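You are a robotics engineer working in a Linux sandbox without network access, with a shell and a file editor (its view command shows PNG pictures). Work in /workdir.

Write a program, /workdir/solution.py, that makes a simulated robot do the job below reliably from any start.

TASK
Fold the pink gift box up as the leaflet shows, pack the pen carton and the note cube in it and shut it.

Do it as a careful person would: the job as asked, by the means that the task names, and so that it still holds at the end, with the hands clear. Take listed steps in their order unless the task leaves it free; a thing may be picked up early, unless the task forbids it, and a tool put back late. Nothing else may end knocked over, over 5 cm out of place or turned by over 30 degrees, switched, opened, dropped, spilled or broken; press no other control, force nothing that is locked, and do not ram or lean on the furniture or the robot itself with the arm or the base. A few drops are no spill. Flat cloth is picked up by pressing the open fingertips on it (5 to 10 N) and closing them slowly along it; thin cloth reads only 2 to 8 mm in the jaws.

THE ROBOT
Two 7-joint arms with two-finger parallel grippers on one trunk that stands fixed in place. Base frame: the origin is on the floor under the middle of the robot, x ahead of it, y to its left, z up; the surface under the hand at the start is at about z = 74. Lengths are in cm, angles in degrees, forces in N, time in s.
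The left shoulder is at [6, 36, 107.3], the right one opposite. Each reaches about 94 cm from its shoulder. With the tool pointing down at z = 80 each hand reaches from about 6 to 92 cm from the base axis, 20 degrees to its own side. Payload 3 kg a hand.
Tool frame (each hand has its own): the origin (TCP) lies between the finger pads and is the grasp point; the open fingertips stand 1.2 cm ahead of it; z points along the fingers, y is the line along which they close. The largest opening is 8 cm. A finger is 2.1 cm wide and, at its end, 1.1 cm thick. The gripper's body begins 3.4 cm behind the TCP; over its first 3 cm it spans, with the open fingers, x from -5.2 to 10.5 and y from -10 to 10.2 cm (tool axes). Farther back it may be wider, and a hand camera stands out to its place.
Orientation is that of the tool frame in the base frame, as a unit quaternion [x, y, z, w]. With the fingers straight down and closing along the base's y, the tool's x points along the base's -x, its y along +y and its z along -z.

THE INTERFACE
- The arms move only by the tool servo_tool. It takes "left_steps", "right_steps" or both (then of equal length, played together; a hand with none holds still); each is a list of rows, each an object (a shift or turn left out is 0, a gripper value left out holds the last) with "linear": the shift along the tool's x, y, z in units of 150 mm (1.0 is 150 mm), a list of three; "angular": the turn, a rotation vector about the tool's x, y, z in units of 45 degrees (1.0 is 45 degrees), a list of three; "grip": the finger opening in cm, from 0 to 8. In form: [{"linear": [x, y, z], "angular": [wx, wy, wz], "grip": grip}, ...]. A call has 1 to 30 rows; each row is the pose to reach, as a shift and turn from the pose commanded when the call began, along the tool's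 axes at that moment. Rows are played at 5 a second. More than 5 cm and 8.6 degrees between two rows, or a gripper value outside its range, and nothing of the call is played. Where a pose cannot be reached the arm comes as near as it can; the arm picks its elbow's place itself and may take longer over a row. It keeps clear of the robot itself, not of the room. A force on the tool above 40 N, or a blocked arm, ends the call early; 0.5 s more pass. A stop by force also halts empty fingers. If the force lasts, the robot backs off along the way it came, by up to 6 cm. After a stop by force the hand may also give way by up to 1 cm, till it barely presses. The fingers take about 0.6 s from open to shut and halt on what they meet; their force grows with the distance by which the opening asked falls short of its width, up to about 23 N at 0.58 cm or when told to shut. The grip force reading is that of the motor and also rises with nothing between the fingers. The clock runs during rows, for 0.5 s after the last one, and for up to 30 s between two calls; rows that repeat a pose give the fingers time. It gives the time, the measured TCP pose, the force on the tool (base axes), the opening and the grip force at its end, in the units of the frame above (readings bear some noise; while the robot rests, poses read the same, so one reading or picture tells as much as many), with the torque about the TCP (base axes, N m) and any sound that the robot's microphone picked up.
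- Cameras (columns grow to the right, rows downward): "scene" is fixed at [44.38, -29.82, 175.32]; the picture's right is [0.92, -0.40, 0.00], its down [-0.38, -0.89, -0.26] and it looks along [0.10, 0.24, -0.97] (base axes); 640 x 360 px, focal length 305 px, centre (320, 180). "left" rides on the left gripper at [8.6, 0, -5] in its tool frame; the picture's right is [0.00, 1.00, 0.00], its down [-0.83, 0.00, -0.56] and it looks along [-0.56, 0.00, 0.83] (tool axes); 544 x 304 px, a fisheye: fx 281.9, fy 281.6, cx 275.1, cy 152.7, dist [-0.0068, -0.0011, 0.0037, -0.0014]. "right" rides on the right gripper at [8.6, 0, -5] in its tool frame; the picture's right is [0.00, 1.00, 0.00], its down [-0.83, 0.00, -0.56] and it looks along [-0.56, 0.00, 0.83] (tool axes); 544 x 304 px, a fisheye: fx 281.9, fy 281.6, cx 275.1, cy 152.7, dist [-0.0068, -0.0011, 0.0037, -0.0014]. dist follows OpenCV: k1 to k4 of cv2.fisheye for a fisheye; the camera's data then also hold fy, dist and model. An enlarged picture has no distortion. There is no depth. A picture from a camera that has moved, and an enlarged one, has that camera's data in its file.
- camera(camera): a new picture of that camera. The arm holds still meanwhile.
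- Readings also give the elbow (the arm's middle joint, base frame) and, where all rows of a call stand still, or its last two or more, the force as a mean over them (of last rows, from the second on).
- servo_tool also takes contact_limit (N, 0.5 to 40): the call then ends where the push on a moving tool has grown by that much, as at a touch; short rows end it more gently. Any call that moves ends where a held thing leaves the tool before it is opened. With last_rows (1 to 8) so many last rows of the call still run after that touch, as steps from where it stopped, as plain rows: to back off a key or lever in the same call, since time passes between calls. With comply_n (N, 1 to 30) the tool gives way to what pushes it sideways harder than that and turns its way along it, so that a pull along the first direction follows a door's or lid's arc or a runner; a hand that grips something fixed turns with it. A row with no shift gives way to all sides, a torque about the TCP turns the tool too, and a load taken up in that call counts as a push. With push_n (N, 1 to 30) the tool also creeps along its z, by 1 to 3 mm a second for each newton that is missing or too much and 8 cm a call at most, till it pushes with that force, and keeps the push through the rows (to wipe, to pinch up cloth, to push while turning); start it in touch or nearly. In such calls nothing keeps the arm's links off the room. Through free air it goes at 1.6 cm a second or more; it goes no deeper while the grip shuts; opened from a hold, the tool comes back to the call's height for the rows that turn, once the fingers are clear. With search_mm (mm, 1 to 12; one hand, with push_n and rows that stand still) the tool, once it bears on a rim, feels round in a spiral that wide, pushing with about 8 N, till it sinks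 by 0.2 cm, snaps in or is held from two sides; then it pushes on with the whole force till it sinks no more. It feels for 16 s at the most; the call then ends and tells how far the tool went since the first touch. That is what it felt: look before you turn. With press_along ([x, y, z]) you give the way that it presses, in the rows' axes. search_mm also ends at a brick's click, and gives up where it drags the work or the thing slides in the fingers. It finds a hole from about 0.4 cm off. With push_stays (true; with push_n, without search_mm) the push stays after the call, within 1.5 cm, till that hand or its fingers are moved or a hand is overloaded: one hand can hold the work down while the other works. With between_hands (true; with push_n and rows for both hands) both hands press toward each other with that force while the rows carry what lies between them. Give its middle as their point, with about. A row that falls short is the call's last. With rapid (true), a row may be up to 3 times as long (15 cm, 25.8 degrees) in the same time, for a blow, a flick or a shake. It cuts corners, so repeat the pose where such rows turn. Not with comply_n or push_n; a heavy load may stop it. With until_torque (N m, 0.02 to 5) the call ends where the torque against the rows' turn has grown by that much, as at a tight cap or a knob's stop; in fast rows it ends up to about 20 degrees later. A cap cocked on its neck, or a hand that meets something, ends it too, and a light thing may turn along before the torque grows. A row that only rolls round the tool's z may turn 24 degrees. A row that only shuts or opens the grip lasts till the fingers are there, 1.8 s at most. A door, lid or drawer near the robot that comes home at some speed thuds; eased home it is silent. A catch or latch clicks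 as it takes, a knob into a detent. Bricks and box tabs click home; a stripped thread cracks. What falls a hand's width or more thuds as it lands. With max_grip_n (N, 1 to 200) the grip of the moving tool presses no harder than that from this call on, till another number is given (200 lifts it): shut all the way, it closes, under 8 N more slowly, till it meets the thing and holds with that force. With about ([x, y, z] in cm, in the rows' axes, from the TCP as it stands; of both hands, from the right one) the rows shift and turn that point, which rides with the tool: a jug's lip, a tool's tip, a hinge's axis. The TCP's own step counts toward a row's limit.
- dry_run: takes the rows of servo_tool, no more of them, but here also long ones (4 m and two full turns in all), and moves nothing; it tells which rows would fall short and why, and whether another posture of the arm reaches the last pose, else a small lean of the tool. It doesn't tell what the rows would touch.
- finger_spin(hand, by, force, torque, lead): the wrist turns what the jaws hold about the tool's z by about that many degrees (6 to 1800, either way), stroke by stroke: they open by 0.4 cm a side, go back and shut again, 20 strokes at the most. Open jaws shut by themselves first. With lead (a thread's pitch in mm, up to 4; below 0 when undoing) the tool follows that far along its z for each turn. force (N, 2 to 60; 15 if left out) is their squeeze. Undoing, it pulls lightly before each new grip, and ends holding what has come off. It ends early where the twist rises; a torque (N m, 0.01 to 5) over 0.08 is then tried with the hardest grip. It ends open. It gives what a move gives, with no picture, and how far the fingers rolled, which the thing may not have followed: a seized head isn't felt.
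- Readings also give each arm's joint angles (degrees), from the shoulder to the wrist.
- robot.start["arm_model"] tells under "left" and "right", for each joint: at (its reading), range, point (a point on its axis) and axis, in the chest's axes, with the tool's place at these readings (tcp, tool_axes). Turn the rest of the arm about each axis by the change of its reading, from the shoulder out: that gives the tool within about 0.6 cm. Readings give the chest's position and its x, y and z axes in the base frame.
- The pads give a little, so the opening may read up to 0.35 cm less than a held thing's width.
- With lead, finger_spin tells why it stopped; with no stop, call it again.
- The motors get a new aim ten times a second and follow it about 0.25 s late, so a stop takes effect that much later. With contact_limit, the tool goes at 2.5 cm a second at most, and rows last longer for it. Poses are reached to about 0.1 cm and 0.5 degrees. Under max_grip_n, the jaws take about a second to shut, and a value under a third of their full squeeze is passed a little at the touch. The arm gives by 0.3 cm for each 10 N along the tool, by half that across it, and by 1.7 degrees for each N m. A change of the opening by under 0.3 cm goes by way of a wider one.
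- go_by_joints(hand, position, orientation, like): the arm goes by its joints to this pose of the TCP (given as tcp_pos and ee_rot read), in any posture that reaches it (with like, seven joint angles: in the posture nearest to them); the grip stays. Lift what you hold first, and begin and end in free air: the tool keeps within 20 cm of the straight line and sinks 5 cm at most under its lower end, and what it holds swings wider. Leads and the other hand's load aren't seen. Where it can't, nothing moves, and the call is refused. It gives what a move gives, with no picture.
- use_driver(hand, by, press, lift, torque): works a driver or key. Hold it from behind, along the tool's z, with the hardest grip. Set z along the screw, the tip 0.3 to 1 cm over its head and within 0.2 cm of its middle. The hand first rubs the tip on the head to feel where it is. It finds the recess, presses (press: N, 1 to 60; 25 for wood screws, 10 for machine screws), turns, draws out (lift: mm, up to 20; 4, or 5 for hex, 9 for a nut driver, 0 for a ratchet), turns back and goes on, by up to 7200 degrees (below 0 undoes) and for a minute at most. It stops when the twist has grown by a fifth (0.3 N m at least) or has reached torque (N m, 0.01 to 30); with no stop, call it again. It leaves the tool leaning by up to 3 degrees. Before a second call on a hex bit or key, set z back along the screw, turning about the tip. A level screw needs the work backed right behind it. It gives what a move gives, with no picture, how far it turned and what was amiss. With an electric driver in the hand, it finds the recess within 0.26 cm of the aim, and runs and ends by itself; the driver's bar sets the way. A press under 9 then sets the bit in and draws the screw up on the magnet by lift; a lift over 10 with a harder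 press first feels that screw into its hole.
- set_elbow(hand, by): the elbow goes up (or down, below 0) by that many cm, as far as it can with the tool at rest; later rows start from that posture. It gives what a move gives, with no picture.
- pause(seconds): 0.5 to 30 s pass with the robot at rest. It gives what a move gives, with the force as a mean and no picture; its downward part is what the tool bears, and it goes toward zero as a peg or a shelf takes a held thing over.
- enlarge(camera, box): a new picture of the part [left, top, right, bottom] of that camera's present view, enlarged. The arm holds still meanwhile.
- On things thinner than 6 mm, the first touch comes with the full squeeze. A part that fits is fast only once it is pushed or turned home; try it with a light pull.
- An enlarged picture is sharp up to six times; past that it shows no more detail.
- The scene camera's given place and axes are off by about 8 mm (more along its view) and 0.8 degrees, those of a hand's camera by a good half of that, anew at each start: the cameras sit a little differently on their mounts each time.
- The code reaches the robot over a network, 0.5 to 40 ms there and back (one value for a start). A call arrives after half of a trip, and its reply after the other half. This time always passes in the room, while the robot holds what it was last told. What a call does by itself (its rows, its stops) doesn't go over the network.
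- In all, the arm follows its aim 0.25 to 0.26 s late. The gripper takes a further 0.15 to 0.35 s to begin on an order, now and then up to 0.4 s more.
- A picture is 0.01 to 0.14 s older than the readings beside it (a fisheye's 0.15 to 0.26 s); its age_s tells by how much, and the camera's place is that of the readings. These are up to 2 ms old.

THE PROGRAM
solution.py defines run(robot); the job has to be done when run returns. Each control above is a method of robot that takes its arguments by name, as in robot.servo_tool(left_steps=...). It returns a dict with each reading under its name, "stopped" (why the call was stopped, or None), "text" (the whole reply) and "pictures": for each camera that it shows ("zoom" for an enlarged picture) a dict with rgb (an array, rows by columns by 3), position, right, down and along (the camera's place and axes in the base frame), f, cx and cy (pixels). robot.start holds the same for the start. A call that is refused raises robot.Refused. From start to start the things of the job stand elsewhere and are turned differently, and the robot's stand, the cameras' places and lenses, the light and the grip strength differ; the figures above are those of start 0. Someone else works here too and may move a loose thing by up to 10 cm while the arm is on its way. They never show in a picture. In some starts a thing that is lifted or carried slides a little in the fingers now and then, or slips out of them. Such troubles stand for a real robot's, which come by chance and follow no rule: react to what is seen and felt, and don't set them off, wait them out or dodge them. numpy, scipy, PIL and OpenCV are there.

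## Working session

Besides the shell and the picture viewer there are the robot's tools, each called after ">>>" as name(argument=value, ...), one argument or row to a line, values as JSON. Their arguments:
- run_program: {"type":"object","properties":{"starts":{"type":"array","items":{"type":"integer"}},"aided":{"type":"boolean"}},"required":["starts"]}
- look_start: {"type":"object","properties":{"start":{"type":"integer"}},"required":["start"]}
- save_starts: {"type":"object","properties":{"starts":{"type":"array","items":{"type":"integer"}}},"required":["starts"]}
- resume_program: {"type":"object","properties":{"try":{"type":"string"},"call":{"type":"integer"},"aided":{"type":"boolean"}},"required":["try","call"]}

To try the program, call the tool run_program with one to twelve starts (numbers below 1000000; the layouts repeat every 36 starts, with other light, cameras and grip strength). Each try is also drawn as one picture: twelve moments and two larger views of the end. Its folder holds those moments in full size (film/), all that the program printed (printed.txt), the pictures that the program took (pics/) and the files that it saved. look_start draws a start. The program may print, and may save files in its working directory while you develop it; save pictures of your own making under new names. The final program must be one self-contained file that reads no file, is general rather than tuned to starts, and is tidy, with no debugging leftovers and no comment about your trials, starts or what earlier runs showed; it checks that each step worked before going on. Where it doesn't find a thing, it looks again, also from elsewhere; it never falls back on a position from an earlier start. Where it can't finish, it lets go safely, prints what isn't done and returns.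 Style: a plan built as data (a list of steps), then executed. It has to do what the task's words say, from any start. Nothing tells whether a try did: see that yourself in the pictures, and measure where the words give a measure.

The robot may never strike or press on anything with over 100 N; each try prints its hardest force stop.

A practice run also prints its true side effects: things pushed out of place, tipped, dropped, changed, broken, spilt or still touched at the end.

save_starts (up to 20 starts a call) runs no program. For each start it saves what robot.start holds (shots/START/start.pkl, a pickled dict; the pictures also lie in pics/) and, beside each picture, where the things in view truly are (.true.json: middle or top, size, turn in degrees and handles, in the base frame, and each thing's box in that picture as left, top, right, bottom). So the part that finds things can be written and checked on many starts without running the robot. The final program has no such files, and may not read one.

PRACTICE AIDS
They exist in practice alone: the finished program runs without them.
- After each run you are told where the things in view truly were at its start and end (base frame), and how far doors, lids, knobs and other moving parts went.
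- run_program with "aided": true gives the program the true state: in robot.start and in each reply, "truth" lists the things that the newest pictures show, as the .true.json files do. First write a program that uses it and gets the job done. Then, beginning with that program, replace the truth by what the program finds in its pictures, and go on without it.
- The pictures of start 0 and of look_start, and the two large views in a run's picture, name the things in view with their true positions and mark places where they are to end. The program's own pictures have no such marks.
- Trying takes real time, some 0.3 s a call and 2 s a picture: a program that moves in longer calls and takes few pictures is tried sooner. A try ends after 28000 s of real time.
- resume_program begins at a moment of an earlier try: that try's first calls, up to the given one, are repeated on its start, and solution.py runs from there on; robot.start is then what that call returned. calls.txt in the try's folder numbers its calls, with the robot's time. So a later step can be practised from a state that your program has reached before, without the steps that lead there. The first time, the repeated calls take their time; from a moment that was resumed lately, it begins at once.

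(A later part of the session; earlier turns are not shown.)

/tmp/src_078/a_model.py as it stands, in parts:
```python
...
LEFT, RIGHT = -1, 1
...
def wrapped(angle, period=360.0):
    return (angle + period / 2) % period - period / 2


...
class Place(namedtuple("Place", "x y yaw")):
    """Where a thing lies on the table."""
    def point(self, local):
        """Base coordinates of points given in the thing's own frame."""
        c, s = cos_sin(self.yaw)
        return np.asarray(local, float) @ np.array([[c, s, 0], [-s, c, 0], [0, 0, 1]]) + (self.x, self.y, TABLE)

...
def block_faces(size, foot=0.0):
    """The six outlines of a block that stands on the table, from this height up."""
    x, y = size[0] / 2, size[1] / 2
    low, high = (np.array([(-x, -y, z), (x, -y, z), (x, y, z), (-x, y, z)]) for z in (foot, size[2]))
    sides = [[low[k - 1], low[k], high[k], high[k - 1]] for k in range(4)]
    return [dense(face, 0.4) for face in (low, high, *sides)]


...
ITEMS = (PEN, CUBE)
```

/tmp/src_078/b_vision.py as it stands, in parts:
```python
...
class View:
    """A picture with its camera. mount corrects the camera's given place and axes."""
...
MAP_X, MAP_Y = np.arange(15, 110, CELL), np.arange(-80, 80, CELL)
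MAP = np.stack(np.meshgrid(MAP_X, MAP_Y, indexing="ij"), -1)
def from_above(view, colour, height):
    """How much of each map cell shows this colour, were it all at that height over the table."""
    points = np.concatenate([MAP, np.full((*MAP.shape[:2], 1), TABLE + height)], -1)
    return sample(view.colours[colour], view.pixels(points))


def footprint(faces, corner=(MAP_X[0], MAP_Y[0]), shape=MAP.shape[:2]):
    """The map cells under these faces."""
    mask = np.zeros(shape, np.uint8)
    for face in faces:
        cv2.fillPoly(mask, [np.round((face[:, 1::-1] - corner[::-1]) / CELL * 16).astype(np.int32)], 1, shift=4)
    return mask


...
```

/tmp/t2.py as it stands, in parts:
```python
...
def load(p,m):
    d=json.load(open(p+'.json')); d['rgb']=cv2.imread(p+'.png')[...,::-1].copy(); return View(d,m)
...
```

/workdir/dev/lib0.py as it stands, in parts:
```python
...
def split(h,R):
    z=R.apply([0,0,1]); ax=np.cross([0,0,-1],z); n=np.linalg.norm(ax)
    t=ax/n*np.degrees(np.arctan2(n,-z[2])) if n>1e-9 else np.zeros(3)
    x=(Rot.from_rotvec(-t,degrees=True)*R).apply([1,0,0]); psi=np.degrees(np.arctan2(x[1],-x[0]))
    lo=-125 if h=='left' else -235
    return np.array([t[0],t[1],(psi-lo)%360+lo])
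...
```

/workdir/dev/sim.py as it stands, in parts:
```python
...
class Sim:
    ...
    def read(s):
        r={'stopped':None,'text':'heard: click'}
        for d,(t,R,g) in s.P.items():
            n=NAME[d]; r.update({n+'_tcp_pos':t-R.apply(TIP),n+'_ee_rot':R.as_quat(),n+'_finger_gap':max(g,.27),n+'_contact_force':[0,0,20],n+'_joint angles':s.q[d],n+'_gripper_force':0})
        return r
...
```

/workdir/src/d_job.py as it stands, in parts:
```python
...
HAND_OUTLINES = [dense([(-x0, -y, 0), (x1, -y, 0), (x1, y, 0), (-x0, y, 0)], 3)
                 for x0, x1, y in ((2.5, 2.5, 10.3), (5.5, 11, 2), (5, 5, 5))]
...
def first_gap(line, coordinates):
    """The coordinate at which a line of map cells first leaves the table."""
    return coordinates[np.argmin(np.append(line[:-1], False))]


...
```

>>> run_program(
  starts=[47,49,56,71],
  aided=true,
)

```text
start 47: the program ran to its end; ended at 152 s after 91 calls; force stops 1, the hardest at 40 N; side effects: desk set front is still touched; picture: runs/088_start47/film.png
truly, at the start (base frame, cm): pink gift box middle [55.0, -5.7, 74.1], turned -97.0 degrees; pen carton middle [57.6, 25.2, 74.8], turned 177.0 degrees; pink gift box inside top [55.4, -5.8, 74.3], turned -97.0 degrees; note cube middle [66.1, -30.0, 75.2], turned 160.0 degrees; pink gift box left inner wall middle [57.2, 12.9, 74.1], turned to 0.0 degrees (shut 90.0, open 0.0); pink gift box left wall top middle [56.9, 9.8, 74.1], turned to 0.0 degrees (shut 90.0, open 0.0); pink gift box left outer wall middle [56.5, 6.8, 74.1], turned to -0.0 degrees (shut 90.0, open 0.0); pink gift box left front ear middle [48.0, 7.3, 74.1], turned to -0.0 degrees (shut 90.0, open 0.0); pink gift box right inner wall middle [52.7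, -24.3, 74.1], turned to 0.0 degrees (shut 90.0, open 0.0); pink gift box right wall top middle [53.1, -21.3, 74.1], turned to 0.0 degrees (shut 90.0, open 0.0); header sign middle [58.5, -52.5, 78.8], turned 0.0 degrees; pink gift box left back ear middle [64.9, 5.2, 74.1], turned to 0.0 degrees (shut 90.0, open 0.0); pink gift box right outer wall middle [53.4, -18.2, 74.1], turned to -0.0 degrees (shut 90.0, open 0.0); pink gift box right back ear middle [62.0, -18.8, 74.1], turned to 0.0 degrees (shut 90.0, open 0.0); pink gift box right front ear middle [45.0, -16.7, 74.1], turned to -0.0 degrees (shut 90.0, open 0.0); sign holder middle [58.5, -52.5, 75.0], turned -90.0 degrees
truly, at the end (base frame, cm): pink gift box middle [47.1, -0.5, 74.2], turned -90.0 degrees; pen carton middle [55.4, 38.5, 74.8], turned -180.0 degrees; pink gift box inside top [47.5, -0.5, 74.3], turned -90.0 degrees; note cube middle [64.6, -39.1, 75.2], turned -180.0 degrees; pink gift box right front ear middle [39.9, -12.5, 76.5], turned to 0.0 degrees (shut 90.0, open 0.0); pink gift box front wall middle [40.0, -0.4, 76.6], turned to 61.9 degrees (shut 90.0, open 0.0); pink gift box right outer wall middle [47.0, -13.1, 74.2], turned to 0.2 degrees (shut 90.0, open 0.0); pink gift box right wall top middle [47.0, -16.2, 74.2], turned to 0.0 degrees (shut 90.0, open 0.0); pink gift box right inner wall middle [47.0, -19.2, 74.2], turned to 0.0 degrees (shut 90.0, open 0.0); pink gift box right back ear middle [55.4, -12.6, 75.0], turned to 0.1 degrees (shut 90.0, open 0.0); pink gift box back wall middle [55.6, -0.5, 75.1], turned to 19.7 degrees (shut 90.0, open 0.0); pink gift box left front ear middle [40.1, 11.7, 76.5], turned to 0.0 degrees (shut 90.0, open 0.0); pink gift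 box left inner wall middle [47.3, 18.3, 74.2], turned to 0.0 degrees (shut 90.0, open 0.0); pink gift box left wall top middle [47.3, 15.2, 74.2], turned to -0.0 degrees (shut 90.0, open 0.0); pink gift box left outer wall middle [47.2, 12.1, 74.2], turned to 0.4 degrees (shut 90.0, open 0.0); pink gift box left back ear middle [55.6, 11.6, 75.0], turned to 0.5 degrees (shut 90.0, open 0.0)
truly, parts that move: pink gift box left inner wall turns from 90 (shut) to 0 (open) degrees: 0 at the start, 0 to 0.1 on the way, 0 at the end; pink gift box left wall top turns from 90 (shut) to 0 (open) degrees: 0 at the start, -0.1 to 0 on the way, -0 at the end; pink gift box left outer wall turns from 90 (shut) to 0 (open) degrees: -0 at the start, -0 to 0.4 on the way, 0.4 at the end; pink gift box left front ear turns from 90 (shut) to 0 (open) degrees: -0 at the start, -0 to -0 on the way, 0 at the end; pink gift box right inner wall turns from 90 (shut) to 0 (open) degrees: 0 at the start, 0 to 0 on the way, 0 at the end; pink gift box right wall top turns from 90 (shut) to 0 (open) degrees: 0 at the start, 0 to 0.1 on the way, 0 at the end; pink gift box left back ear turns from 90 (shut) to 0 (open) degrees: 0 at the start, 0 to 0.5 on the way, 0.5 at the end; pink gift box right outer wall turns from 90 (shut) to 0 (open) degrees: -0 at the start, -0 to 0.2 on the way, 0.2 at the end
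FAILED bend the back crease the hand was blocked

start 49: the program ran to its end; ended at 692 s after 338 calls; force stops 0; side effects: none; picture: runs/088_start49/film.png
truly, at the start (base frame, cm): pink gift box middle [56.1, 6.7, 74.1], turned -79.0 degrees; pen carton middle [70.1, 36.8, 74.8], turned 115.0 degrees; pink gift box inside top [56.4, 6.8, 74.3], turned -79.0 degrees; note cube middle [57.2, -26.5, 75.2], turned -35.0 degrees; pink gift box right inner wall middle [59.6, -11.6, 74.1], turned to 0.0 degrees (shut 90.0, open 0.0); pink gift box right wall top middle [59.1, -8.7, 74.1], turned to 0.0 degrees (shut 90.0, open 0.0); pink gift box right outer wall middle [58.5, -5.6, 74.1], turned to -0.0 degrees (shut 90.0, open 0.0); pink gift box right front ear middle [50.0, -6.8, 74.1], turned to -0.0 degrees (shut 90.0, open 0.0); pink gift box right back ear middle [66.7, -3.5, 74.1], turned to 0.0 degrees (shut 90.0, open 0.0); crayon box middle [59.1, 68.5, 79.7], turned -84.0 degrees; pink gift box front wall middle [47.6, 5.1, 74.1], turned to 0.0 degrees (shut 90.0, open 0.0); pink gift box right lid wing middle [75.1, -0.5, 74.1], turned to 0.0 degrees (shut 90.0, open 0.0); pink gift box back wall middle [64.6, 8.4, 74.1], turned to -0.0 degrees (shut 90.0, open 0.0); pink gift box lid middle [72.9, 10.0, 74.1], turned to -0.0 degrees (shut 90.0, open 0.0); pink gift box left outer wall middle [53.6, 19.1, 74.1], turned to -0.0 degrees (shut 90.0, open 0.0); pink gift box left front ear middle [45.4, 17.0, 74.1], turned to -0.0 degrees (shut 90.0, open 0.0)
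truly, at the end (base frame, cm): pink gift box left wall top middle [54.0, 10.6, 79.7], turned to 81.2 degrees (shut 90.0, open 0.0); pink gift box right wall top middle [54.1, -8.4, 79.7], turned to 80.9 degrees (shut 90.0, open 0.0); pink gift box left outer wall middle [54.0, 10.9, 76.9], turned to 89.6 degrees (shut 90.0, open 0.0); pink gift box right outer wall middle [54.1, -8.8, 76.9], turned to 89.6 degrees (shut 90.0, open 0.0); pink gift box left inner wall middle [54.0, 10.2, 77.1], turned to 97.9 degrees (shut 90.0, open 0.0); pink gift box right inner wall middle [54.1, -8.1, 77.1], turned to 98.3 degrees (shut 90.0, open 0.0); pink gift box right lid wing middle [54.0, -7.4, 77.4], turned to 94.8 degrees (shut 90.0, open 0.0); pink gift box lid middle [54.1, 1.1, 79.4], turned to 90.9 degrees (shut 90.0, open 0.0); header sign middle [58.5, -52.5, 78.8], turned 0.0 degrees; pink gift box front wall middle [48.1, 1.1, 76.9], turned to 89.0 degrees (shut 90.0, open 0.0); pink gift box tuck flap middle [48.4, 1.1, 76.8], turned to 88.6 degrees (shut 90.0, open 0.0); pink gift box back wall middle [59.9, 1.1, 76.9], turned to 91.4 degrees (shut 90.0, open 0.0); sign holder middle [58.5, -52.5, 75.0], turned -90.0 degrees; square bagged notepad middle [56.5, -64.0, 79.6], turned -90.0 degrees; hook ticket middle [70.6, 60.0, 77.0], turned -90.0 degrees; small bagged notepad middle [48.5, -64.0, 78.4], turned -90.0 degrees
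truly, parts that move: pink gift box right inner wall turns from 90 (shut) to 0 (open) degrees: 0 at the start, 0 to 108.2 on the way, 98.3 at the end; pink gift box right wall top turns from 90 (shut) to 0 (open) degrees: 0 at the start, -0.3 to 99.4 on the way, 80.9 at the end; pink gift box right outer wall turns from 90 (shut) to 0 (open) degrees: -0 at the start, -0 to 90.4 on the way, 89.6 at the end; pink gift box right front ear turns from 90 (shut) to 0 (open) degrees: -0 at the start, -5.3 to 141 on the way, 89.5 at the end; pink gift box right back ear turns from 90 (shut) to 0 (open) degrees: 0 at the start, -4.9 to 136.6 on the way, 89.5 at the end; pink gift box front wall turns from 90 (shut) to 0 (open) degrees: 0 at the start, 0 to 138.3 on the way, 89 at the end; pink gift box right lid wing turns from 90 (shut) to 0 (open) degrees: 0 at the start, -0.4 to 172 on the way, 94.8 at the end; pink gift box back wall turns from 90 (shut) to 0 (open) degrees: -0 at the start, -0 to 137.8 on the way, 91.4 at the end

start 56: the program ran to its end; ended at 674 s after 326 calls; force stops 0; side effects: none; picture: runs/088_start56/film.png
truly, at the start (base frame, cm): pink gift box middle [61.5, 7.5, 74.1], turned -70.0 degrees; pen carton middle [77.0, 32.9, 74.8], turned 163.0 degrees; pink gift box inside top [61.9, 7.7, 74.3], turned -70.0 degrees; note cube middle [57.3, -21.7, 75.2], turned -116.0 degrees; pink gift box left inner wall middle [55.0, 25.1, 74.1], turned to 0.0 degrees (shut 90.0, open 0.0); pink gift box left wall top middle [56.0, 22.2, 74.1], turned to 0.0 degrees (shut 90.0, open 0.0); pink gift box left front ear middle [49.3, 15.9, 74.1], turned to -0.0 degrees (shut 90.0, open 0.0); pink gift box left outer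 wall middle [57.1, 19.3, 74.1], turned to -0.0 degrees (shut 90.0, open 0.0); pink gift box right front ear middle [57.7, -6.8, 74.1], turned to -0.0 degrees (shut 90.0, open 0.0); pink gift box right inner wall middle [68.0, -10.0, 74.1], turned to 0.0 degrees (shut 90.0, open 0.0); pink gift box right wall top middle [66.9, -7.2, 74.1], turned to 0.0 degrees (shut 90.0, open 0.0); pink gift box right outer wall middle [65.9, -4.3, 74.1], turned to -0.0 degrees (shut 90.0, open 0.0); pink gift box left back ear middle [65.3, 21.8, 74.1], turned to 0.0 degrees (shut 90.0, open 0.0); pink gift box front wall middle [53.4, 4.5, 74.1], turned to 0.0 degrees (shut 90.0, open 0.0); pink gift box right back ear middle [73.7, -0.8, 74.1], turned to 0.0 degrees (shut 90.0, open 0.0); pink gift box left lid wing middle [74.0, 23.6, 74.1], turned to 0.0 degrees (shut 90.0, open 0.0)
truly, at the end (base frame, cm): pink gift box right wall top middle [56.1, -9.6, 79.7], turned to 80.9 degrees (shut 90.0, open 0.0); pink gift box left wall top middle [55.6, 9.4, 79.7], turned to 80.5 degrees (shut 90.0, open 0.0); pink gift box right outer wall middle [56.2, -9.9, 76.9], turned to 89.6 degrees (shut 90.0, open 0.0); pink gift box left outer wall middle [55.6, 9.8, 76.9], turned to 89.6 degrees (shut 90.0, open 0.0); pink gift box right inner wall middle [56.1, -9.2, 77.1], turned to 98.3 degrees (shut 90.0, open 0.0); pink gift box right lid wing middle [56.1, -8.6, 77.4], turned to 95.5 degrees (shut 90.0, open 0.0); pink gift box left inner wall middle [55.6, 9.1, 77.1], turned to 98.6 degrees (shut 90.0, open 0.0); pink gift box lid middle [55.9, -0.1, 79.4], turned to 90.9 degrees (shut 90.0, open 0.0); pink gift box front wall middle [49.9, -0.3, 76.9], turned to 89.0 degrees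 (shut 90.0, open 0.0); pink gift box tuck flap middle [50.2, -0.2, 76.8], turned to 88.6 degrees (shut 90.0, open 0.0); header sign middle [68.5, -52.5, 78.8], turned 0.0 degrees; pink gift box back wall middle [61.7, 0.1, 76.9], turned to 91.4 degrees (shut 90.0, open 0.0); sign holder middle [68.5, -52.5, 75.0], turned -90.0 degrees; small bagged notepad middle [58.5, -64.0, 78.4], turned -90.0 degrees; small bagged notepad middle [62.5, -64.0, 78.4], turned -90.0 degrees; square bagged notepad middle [66.5, -64.0, 79.6], turned -90.0 degrees
truly, parts that move: pink gift box left inner wall turns from 90 (shut) to 0 (open) degrees: 0 at the start, 0 to 110.3 on the way, 98.6 at the end; pink gift box left wall top turns from 90 (shut) to 0 (open) degrees: 0 at the start, 0 to 98.7 on the way, 80.5 at the end; pink gift box left front ear turns from 90 (shut) to 0 (open) degrees: -0 at the start, -7 to 121 on the way, 89.5 at the end; pink gift box left outer wall turns from 90 (shut) to 0 (open) degrees: -0 at the start, -0 to 90 on the way, 89.6 at the end; pink gift box right front ear turns from 90 (shut) to 0 (open) degrees: -0 at the start, -7 to 140.6 on the way, 89.5 at the end; pink gift box right inner wall turns from 90 (shut) to 0 (open) degrees: 0 at the start, 0 to 109.5 on the way, 98.3 at the end; pink gift box right wall top turns from 90 (shut) to 0 (open) degrees: 0 at the start, -0.3 to 99.4 on the way, 80.9 at the end; pink gift box right outer wall turns from 90 (shut) to 0 (open) degrees: -0 at the start, -0 to 90.4 on the way, 89.6 at the end

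start 71: the program ran to its end; ended at 699 s after 350 calls; force stops 0; side effects: none; picture: runs/088_start71/film.png
truly, at the start (base frame, cm): pink gift box middle [46.3, 7.2, 74.1], turned -55.0 degrees; pen carton middle [44.6, 39.0, 74.8], turned -176.0 degrees; pink gift box inside top [46.6, 7.4, 74.3], turned -55.0 degrees; note cube middle [42.3, -15.6, 75.2], turned -54.0 degrees; pink gift box right inner wall middle [57.0, -8.2, 74.1], turned to 0.0 degrees (shut 90.0, open 0.0); pink gift box right wall top middle [55.2, -5.7, 74.1], turned to 0.0 degrees (shut 90.0, open 0.0); pink gift box right outer wall middle [53.5, -3.2, 74.1], turned to -0.0 degrees (shut 90.0, open 0.0); pink gift box right back ear middle [60.2, 2.1, 74.1], turned to 0.0 degrees (shut 90.0, open 0.0); pink gift box right front ear middle [46.2, -7.6, 74.1], turned to -0.0 degrees (shut 90.0, open 0.0); pink gift box left lid wing middle [54.3, 25.9, 74.1], turned to 0.0 degrees (shut 90.0, open 0.0); pink gift box right lid wing middle [66.6, 8.3, 74.1], turned to 0.0 degrees (shut 90.0, open 0.0); pink gift box back wall middle [53.4, 12.1, 74.1], turned to -0.0 degrees (shut 90.0, open 0.0); pink gift box front wall middle [39.2, 2.2, 74.1], turned to 0.0 degrees (shut 90.0, open 0.0); pink gift box tuck flap middle [67.0, 21.6, 74.1], turned to -0.0 degrees (shut 90.0, open 0.0); pink gift box left back ear middle [46.3, 22.0, 74.1], turned to 0.0 degrees (shut 90.0, open 0.0); pink gift box lid middle [60.3, 17.0, 74.1], turned to -0.0 degrees (shut 90.0, open 0.0)
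truly, at the end (base frame, cm): pink gift box middle [49.2, 0.1, 74.1], turned -90.0 degrees; pen carton middle [47.1, 0.1, 75.1], turned -90.0 degrees; pink gift box inside top [49.6, 0.1, 74.3], turned -90.0 degrees; note cube middle [39.1, -38.9, 75.2], turned -90.0 degrees; header sign middle [48.5, -47.2, 78.8], turned 0.0 degrees; sign holder middle [48.5, -47.6, 75.0], turned -90.0 degrees; small bagged notepad middle [38.5, -59.0, 78.4], turned -90.0 degrees; small bagged notepad middle [42.5, -59.0, 78.4], turned -90.0 degrees; square bagged notepad middle [46.5, -59.0, 79.6], turned -90.0 degrees; square bagged notepad middle [50.5, -59.0, 79.6], turned -90.0 degrees; pack holder middle [48.5, -59.0, 75.2], turned -90.0 degrees; pink gift box left wall top middle [49.2, 9.7, 79.7], turned to 80.6 degrees (shut 90.0, open 0.0); pink gift box left lid wing middle [57.9, 8.7, 85.4], turned to 95.9 degrees (shut 90.0, open 0.0); tall bagged notepad middle [54.5, -59.0, 81.2], turned -90.0 degrees; pink gift box left outer wall middle [49.2, 10.0, 76.9], turned to 89.5 degrees (shut 90.0, open 0.0); pink gift box left inner wall middle [49.2, 9.3, 77.1], turned to 98.5 degrees (shut 90.0, open 0.0)
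truly, parts that move: pink gift box right inner wall turns from 90 (shut) to 0 (open) degrees: 0 at the start, 0 to 110.4 on the way, 98 at the end; pink gift box right wall top turns from 90 (shut) to 0 (open) degrees: 0 at the start, -0.3 to 99.1 on the way, 81.1 at the end; pink gift box right outer wall turns from 90 (shut) to 0 (open) degrees: -0 at the start, -0.1 to 90.4 on the way, 89.5 at the end; pink gift box right back ear turns from 90 (shut) to 0 (open) degrees: 0 at the start, -4 to 136.3 on the way, 89.8 at the end; pink gift box right front ear turns from 90 (shut) to 0 (open) degrees: -0 at the start, -6.5 to 133.2 on the way, 89.5 at the end; pink gift box left lid wing turns from 90 (shut) to 0 (open) degrees: 0 at the start, 0 to 172 on the way, 95.9 at the end; pink gift box right lid wing turns from 90 (shut) to 0 (open) degrees: 0 at the start, 0 to 172 on the way, 95.4 at the end; pink gift box back wall turns from 90 (shut) to 0 (open) degrees: -0 at the start, -0 to 137.2 on the way, 83.5 at the end
FAILED pack the note cube the note cube cannot be picked up
```

```bash
cd /workdir; dev/s.sh 4
```

```text
runs/088_start47
== 0 look over the table after call 0 t=0 box(55.0, -5.7, -97.0, 0) 
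   places [[48.2, 0.0], [47.0, 0.0], [55.0, 0.0]]
== 4 lift the front wall after call 59 t=82.8 box(48.1, -1.3, -90.0, 0) 
== 6 bend the back crease after call 82 t=132.9 box(47.1, -0.2, -90.0, 0) fw=61
  #83 l(-7.9,9.0,5.9) g0.01 [rF[0 0 7]] 
  #84 l(-7.9,8.9,1.8) g0.01 [rF[0 0 4]] 
  #85 l(-7.9,9.0,0.62) F[1 -4 12] g0.01 [rF[-1 1 5]] 
  #86 l(-7.9,9.0,0.60) F[0 -4 15] g0.01 [rF[0 0 6]] 
  #87 [lF[0 -2 17]] r(7.5,0.8,12.8) F[-2 -2 -1] g0.28 box(49.9, -0.1, -89.0, 57) bw=54 fw=55 l=3
  #88 [lF[1 -1 15]] r(7.4,-5.0,7.8) F[-2 4 -1] g0.28 box(47.7, -0.1, -90.0, 25) bw=24 fw=57 l=1
  #89 l(-8.2,9.1,1.9) g0.01 box(47.6, -0.2, -90.0, 24) 
  #90 l(-18.0,0.1,19.9) g8.0 
! #91 r(7.7,-7.1,2.5) g0.28 J[   4   25   29  142 -136   21   69] stopped in row 8 (right hand): the force on the tool passed its limit at 40 N (the readings are from after the stop); the commanded pose is now the me box(47.1, -0.5, -90.0, 0) bw=20 fw=62
FAILED 6 bend the back crease Blocked('the hand was blocked') 

runs/088_start49
== 0 look over the table after call 0 t=0 box(56.1, 6.7, -79.0, 0) 
   places [[48.2, 1.0], [47.0, 1.0], [55.0, 1.0]]
2 ! #17 r(43.6,-9.1,4.0) g0.0 J[  2  23  -3 137   4  20 -95] stopped in row 5 (right hand): the held thing left the tool; the commanded pose is now the measured one 
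== 4 lift the front wall after call 60 t=86.3 box(48.1, 2.1, -90.0, 0) 
   ['llw=93', 'rlw=95']
== END 338 691.9 box(54.1, 1.1, -90.0, 0) lbe=90 lfe=90 liw=98 llw=93 low=90 lwt=81 rbe=90 rfe=90 riw=98 rlw=95 row=90 rwt=81
runs/088_start56
== 0 look over the table after call 0 t=0 box(61.5, 7.5, -70.0, 0) 
   places [[57.4, 0.0], [55.0, 0.0], [56.5, 0.0]]
== 4 lift the front wall after call 48 t=67.1 box(57.4, 4.0, -90.0, 0) 
   ['llw=95', 'rlw=96']
== END 326 674.0 box(55.9, -0.1, -88.0, 0) fw=89 lbe=90 lfe=90 liw=99 llw=95 low=90 lwt=80 l=91 rfe=90 riw=98 rlw=96 row=90 rwt=81
runs/088_start71
== 0 look over the table after call 0 t=0 box(46.3, 7.2, -55.0, 0) 
   places [[38.5, 0.0], [42.5, 0.0], [49.5, 0.0]]
== 4 lift the front wall after call 51 t=75.3 box(39.1, 5.4, -91.0, 0) 
   ['llw=96', 'rlw=95']
29 ! #271 l(-26.4,-7.5,4.5) g0.01 J[  49   13  -27  158   30   12 -106] stopped in row 12 (left hand): the held thing left the tool; the commanded pose is now the measured one 
29     fit_item [46.2 -0.1 -90.9] err [3.3 -31.6 44.1] share 0.25
29     packed False
29 ! #290 l(-20.6,-8.0,8.3) g0.02 J[ 94  12 -64 157  32  21 -90] stopped in row 8 (left hand): the held thing left the tool; the commanded pose is now the measured one 
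29     fit_item [46.2 -0.6 -91.3] err [4.4 -21.6 -1.3] share 0.24
29     packed False
== 30 pack the note cube after call 326 t=670.8 box(49.2, 0.1, -90.0, 0) lbe=90 lfe=90 liw=98 llw=96 low=90 lwt=81 rbe=90 riw=98 rlw=95 row=90 rwt=81
  #327 r(39.0,-12.5,12.9) g7.97 
    search_item note cube [39.5 -38.5 0] err [0.4 0.4 0] score 0.74
    fit_item [39.2 -38.9 -0.2] err [0.1 0 -0.2] share 0.87
  #329 r(39.1,-10.7,4.3) F[0 -1 5] g7.97 
  #330 r(39.1,-10.6,4.2) g7.97 TOUCH 
  #331 r(39.2,-10.6,4.3) F[-2 0 4] g7.97 
  #332 r(39.0,-10.7,14.2) g7.97 
  #333 r(39.0,-12.6,12.8) g7.97 
    search_item note cube [39.5 -38.5 0] err [0.4 0.4 0] score 0.76
    fit_item [39.2 -38.9 -0.1] err [0.1 0 -0.1] share 0.84
  #335 r(38.9,-10.9,4.8) g7.97 
  #336 r(38.9,-10.9,4.4) g7.97 TOUCH 
  #337 r(38.9,-10.9,4.4) g7.97 
  #338 r(38.9,-10.8,14.3) g7.97 
  #339 r(39.2,-12.3,12.5) g7.97 
    search_item note cube [39.5 -38.5 0] err [0.4 0.4 0] score 0.73
    fit_item [39.3 -38.9 0.2] err [0.2 0 0.2] share 0.83
  #341 r(39.3,-10.9,4.6) g7.97 
  #342 r(39.3,-10.9,4.3) g7.97 TOUCH 
  #343 r(39.3,-10.9,4.3) g7.97 
  #344 r(39.2,-11.1,14.3) g7.97 
  #345 r(38.8,-12.5,12.7) g7.97 
    search_item note cube [39 -38.5 0] err [-0.1 0.4 0] score 0.76
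    fit_item [39.2 -38.9 0.2] err [0.1 0 0.2] share 0.90
  #347 r(39.0,-10.5,4.5) g7.97 
  #348 r(39.1,-10.5,4.4) g7.97 TOUCH 
  #349 r(39.0,-10.6,4.4) g7.97 
  #350 r(39.4,-10.8,14.5) g7.97 
FAILED 30 pack the note cube Failed('the note cube cannot be picked up') 
```

```bash
cd /workdir; cat > dev/fm.py <<'E'
import sys,glob,pickle
for f in sorted(glob.glob('/workdir/src/*.py')): exec(open(f).read())
from PIL import Image
ims=[]
for d in sys.argv[1:]:
    S=pickle.load(open(sorted(glob.glob(d+'/state_*_*.pkl'),key=lambda p:int(p.split('_')[-2]))[-1],'rb'))
    im=np.zeros((*MAP.shape[:2],3),np.uint8); im[S['table']]=(150,110,60); im[S['furniture']]=(60,60,200)
    class J: furniture=S['furniture']
    for it in ITEMS:
        p=Place(*S['items'][it.name]); im[footprint([p.point(block_faces(it.size)[0])])>0]=(255,255,0)
        F=ndimage.binary_dilation(S['furniture'],iterations=4)
        print(d,it.name,np.round(p,1),[(int(wrapped(h)),int((F&(footprint([Place(p.x,p.y,h).point(o) for o in HAND_OUTLINES])>0)).sum())) for h in p.yaw+np.arange(0,360,it.period)])
    ims.append(im[::-1,::-1][40:])
Image.fromarray(np.hstack(ims)).resize((640*len(ims),300),0).save('/workdir/dev/v.png')
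E
python3 dev/fm.py runs/088_start71 runs/088_start49; python3 -c "
from PIL import Image
import glob
P=sorted(glob.glob('runs/088_start71/pics/*right.png'))[-1]
im=Image.new('RGB',(1280,660)); im.paste(Image.open('dev/v.png'),(0,0)); im.paste(Image.open(P),(0,300)); im.paste(Image.open(sorted(glob.glob('runs/088_start71/film/*'))[-1]).resize((640,360)),(640,300)); im.save('dev/v.png')"
```

```text
runs/088_start71 pen carton [41.8 20.7 89.4] [(89, 0), (-90, 0)]
runs/088_start71 note cube [ 39.2 -38.9   0.2] [(0, 0), (90, 0), (-179, 0), (-89, 0)]
runs/088_start49 pen carton [ 70.   36.7 114.5] [(114, 0), (-65, 0)]
runs/088_start49 note cube [ 55.5 -37.8   0.5] [(0, 7), (90, 0), (-179, 7), (-89, 24)]
```

View /workdir/dev/v.png

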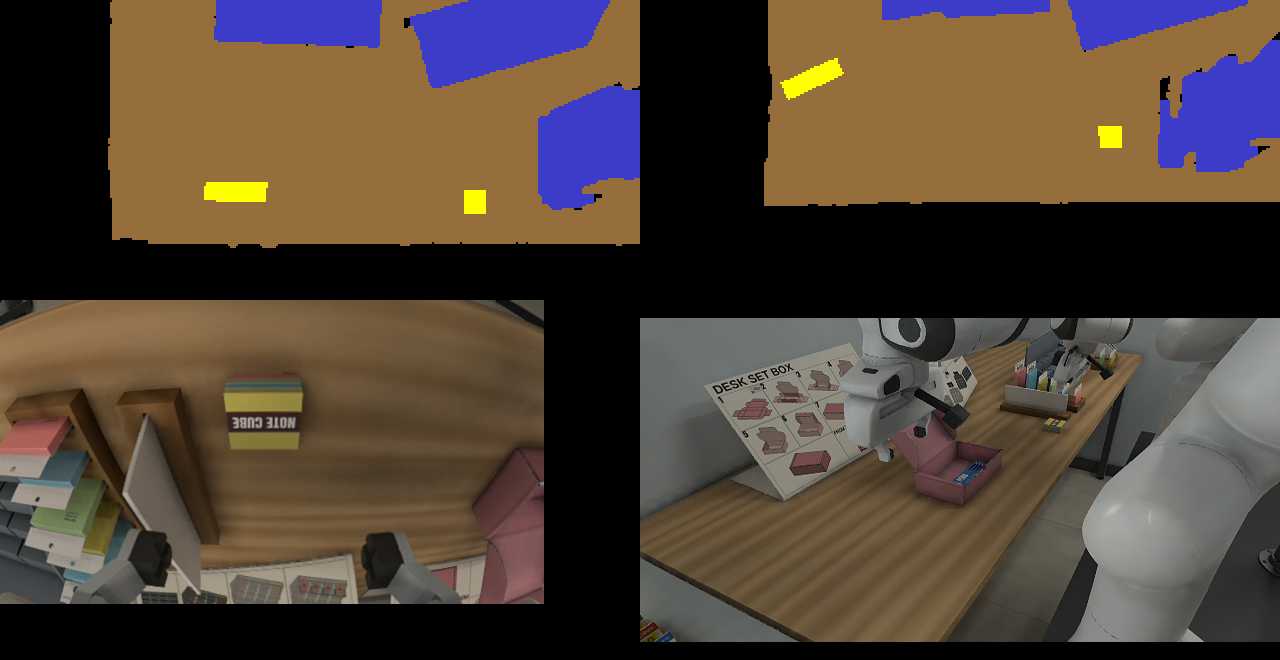

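```bash
cd /workdir; ls runs/088_start71/pics | head -24 | tr '\n' ' '; cat > dev/carve.py <<'E'
import sys,glob,pickle,json
for f in sorted(glob.glob('/workdir/src/*.py')): exec(open(f).read())
from PIL import Image
def load(d):
    S=pickle.load(open(glob.glob(d+'/state_1_*.pkl')[0],'rb')); V=[]
    for p in sorted(glob.glob(d+'/pics/*.png'))[:10]:
        j=json.load(open(p[:-4]+'.json')); j['rgb']=np.array(Image.open(p).convert('RGB')); n=p.split('_')[-1][:-4]
        V.append(View(j,S['mounts'][{'left':LEFT,'right':RIGHT}.get(n,n)]))
    return S,V
if __name__=='__main__':
  ims=[]
  for d in sys.argv[1:]:
    S,V=load(d)
    for v in V: v.colours['open']=ndimage.binary_erosion(v.colours['wood']|v.colours['pink'],iterations=4)
    clear=np.max([from_above(v,'open',5.5) for v in V],0)>.5
    im=np.zeros((*MAP.shape[:2],3),np.uint8); im[S['table']]=(150,110,60); im[S['furniture']]=(60,60,200); im[~clear&S['table']]=(255,0,0)
    im[:,::20]//=2
    ims.append(im[::-1,::-1][40:170])
  ims+=[ims[0]*0]*(-len(ims)%4)
  Image.fromarray(np.vstack([np.hstack(ims[i:i+4]) for i in range(0,len(ims),4)])).save('/workdir/dev/v.png')
E
cat runs/088_start71/pics/003*.json | head -c 600; python3 dev/carve.py runs/088_start* runs/085_start{36,37,43,44,45,46,58} runs/082_start{39,40,41,42,53,62,64} runs/080_start*
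```

```text
000_left.json 000_left.png 000_right.json 000_right.png 000_scene.json 000_scene.png 002_left.json 002_left.png 003_right.json 003_right.png 004_scene.json 004_scene.png 006_left.json 006_left.png 007_right.json 007_right.png 010_left.json 010_left.png 011_right.json 011_right.png 014_right.json 014_right.png 025_right.json 025_right.png {"position": [29.34, -23.91, 116.29], "right": [-0.0005, 1.0, 0.0], "down": [0.8266, 0.0005, 0.5627], "along": [0.5627, 0.0003, -0.8266], "f": 281.9, "cx": 275.1, "cy": 152.7, "fy": 281.6, "dist": [-0.0068, -0.0011, 0.0037, -0.0014], "model": "fisheye", "age_s": 0.176}
```

View /workdir/dev/v.png

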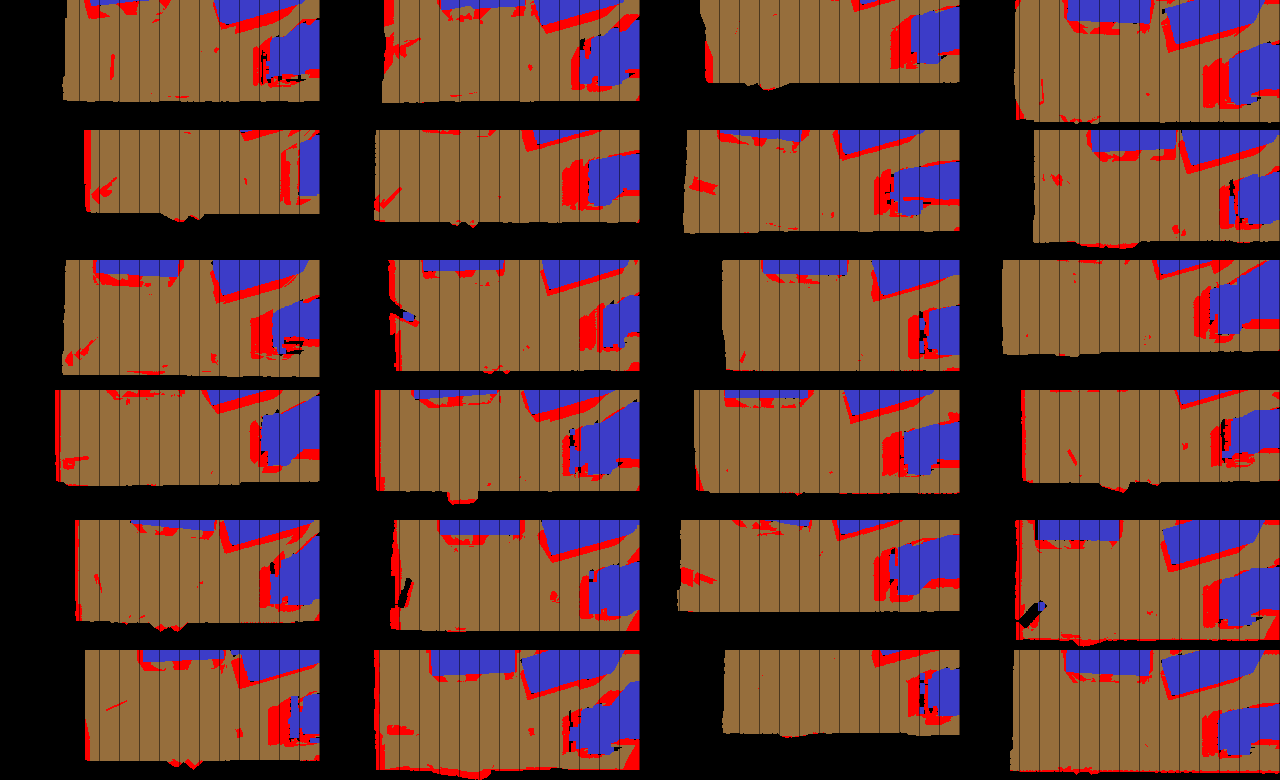

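```bash
cd /workdir; cat > dev/carve2.py <<'E'
exec(open('/workdir/dev/carve.py').read().split("if __name__")[0])
for d in sys.argv[1:]:
    S,V=load(d); V=V[:10]
    for v in V: v.colours['open']=ndimage.binary_erosion(v.colours['wood']|v.colours['pink'],iterations=3)
    clear=np.max([from_above(v,'open',5.5) for v in V],0)>.5
    front=S['front']; rows=np.flatnonzero((MAP_X>front+8)&(MAP_X<front+32)); column=np.searchsorted(MAP_Y,Place(*S['box']).point((0,4,0))[1]); T=S['table']
    f=lambda M,q:np.percentile([first_gap(M[r,column::-1],MAP_Y[column::-1]) for r in rows],q)
    left=np.median([first_gap(T[r,column:],MAP_Y[column:]) for r in rows])
    print(d[5:],'front %.0f left %.1f old %.1f new %.1f %.1f  left-new %.1f cube'%(front,left,f(T,70),f(T&clear,50),f(T&clear,65),left-f(T&clear,50)),np.round(S['items']['note cube']))
E
python3 dev/carve2.py runs/088_start* runs/085_start{36,37,43,44,45,46,58} runs/082_start{39,40,41,42,53,62,64} runs/080_start*; python3 - <<'E'
import json,glob
for n in range(36):
    T={}
    for f in glob.glob(f'/workdir/shots/{n}/pics/*.true.json'):
        j=json.load(open(f)); j=j.get('things',j) if isinstance(j,dict) else j
        for t in j: T.setdefault(t['name'],t)
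    c=T.get('note cube',{}).get('centre'); s=(T.get('header sign') or T.get('sign holder') or {}).get('centre')
    if c and s: print(n,round(c[0]-s[0]),round(c[1]-s[1],1),end=' | ')
E
```

```text
088_start47 front 40 left 47.5 old -51.5 new -47.0 -47.0  left-new 94.5 cube [ 66. -30.  72.]
088_start49 front 40 left 48.0 old -50.0 new -46.5 -46.0  left-new 94.5 cube [ 58. -26.  54.]
088_start56 front 49 left 47.5 old -56.0 new -46.0 -46.0  left-new 93.5 cube [ 58. -20.  66.]
088_start71 front 30 left 52.5 old -55.0 new -42.0 -42.0  left-new 94.5 cube [ 42. -14.  36.]
085_start36 front 49 left 38.0 old -70.5 new -61.0 -61.0  left-new 99.0 cube [ 67. -44.   0.]
085_start37 front 44 left 52.5 old -54.5 new -42.0 -42.0  left-new 94.5 cube [ 57. -10.  18.]
085_start43 front 40 left 58.0 old -45.5 new -37.5 -37.5  left-new 95.5 cube [ 48. -18.   0.]
085_start44 front 32 left 43.0 old -55.0 new -50.5 -50.5  left-new 93.5 cube [ 40. -30.  18.]
085_start45 front 34 left 48.0 old -56.5 new -46.0 -46.0  left-new 94.0 cube [ 42. -28.  72.]
085_start46 front 34 left 42.5 old -62.0 new -50.5 -50.5  left-new 93.0 cube [ 46. -26.  36.]
085_start58 front 35 left 38.8 old -60.0 new -55.0 -55.0  left-new 93.8 cube [ 42. -31.  48.]
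082_start39 front 45 left 59.0 old -45.5 new -37.5 -37.5  left-new 96.5 cube [ 52. -14.  72.]
082_start40 front 45 left 52.5 old -51.0 new -45.5 -45.5  left-new 98.0 cube [ 50. -26.  54.]
082_start41 front 39 left 52.5 old -45.5 new -42.0 -42.0  left-new 94.5 cube [ 46. -21.  54.]
082_start42 front 40 left 52.5 old -52.5 new -42.0 -42.0  left-new 94.5 cube [ 48. -16.  48.]
082_start53 front 44 left 49.0 old -51.0 new -46.0 -46.0  left-new 95.0 cube [ 64. -33.   0.]
082_start62 front 39 left 42.5 old -55.5 new -50.5 -50.5  left-new 93.0 cube [ 58. -22.  36.]
082_start64 front 34 left 37.0 old -55.0 new -50.5 -50.5  left-new 87.5 cube [ 53. -38.  78.]
080_start12 front 45 left 59.5 old -45.5 new -37.5 -37.5  left-new 97.0 cube [ 74. -12.  54.]
080_start16 front 29 left 45.0 old -50.0 new -42.0 -42.0  left-new 87.0 cube [ 44. -18.  54.]
080_start23 front 34 left 37.5 old -65.5 new -55.0 -55.0  left-new 92.5 cube [ 49. -41.  18.]
080_start30 front 28 left 52.5 old -45.0 new -42.0 -42.0  left-new 94.5 cube [ 52. -27.  12.]
080_start31 front 49 left 38.0 old -60.0 new -55.0 -55.0  left-new 93.0 cube [ 86. -19.  18.]
080_start35 front 29 left 53.5 old -49.5 new -42.0 -42.0  left-new 95.5 cube [ 42. -14.  36.]
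2 -11 14.6 | 5 -13 25.4 | 6 -10 30.5 | 17 -1 17.1 | 
```

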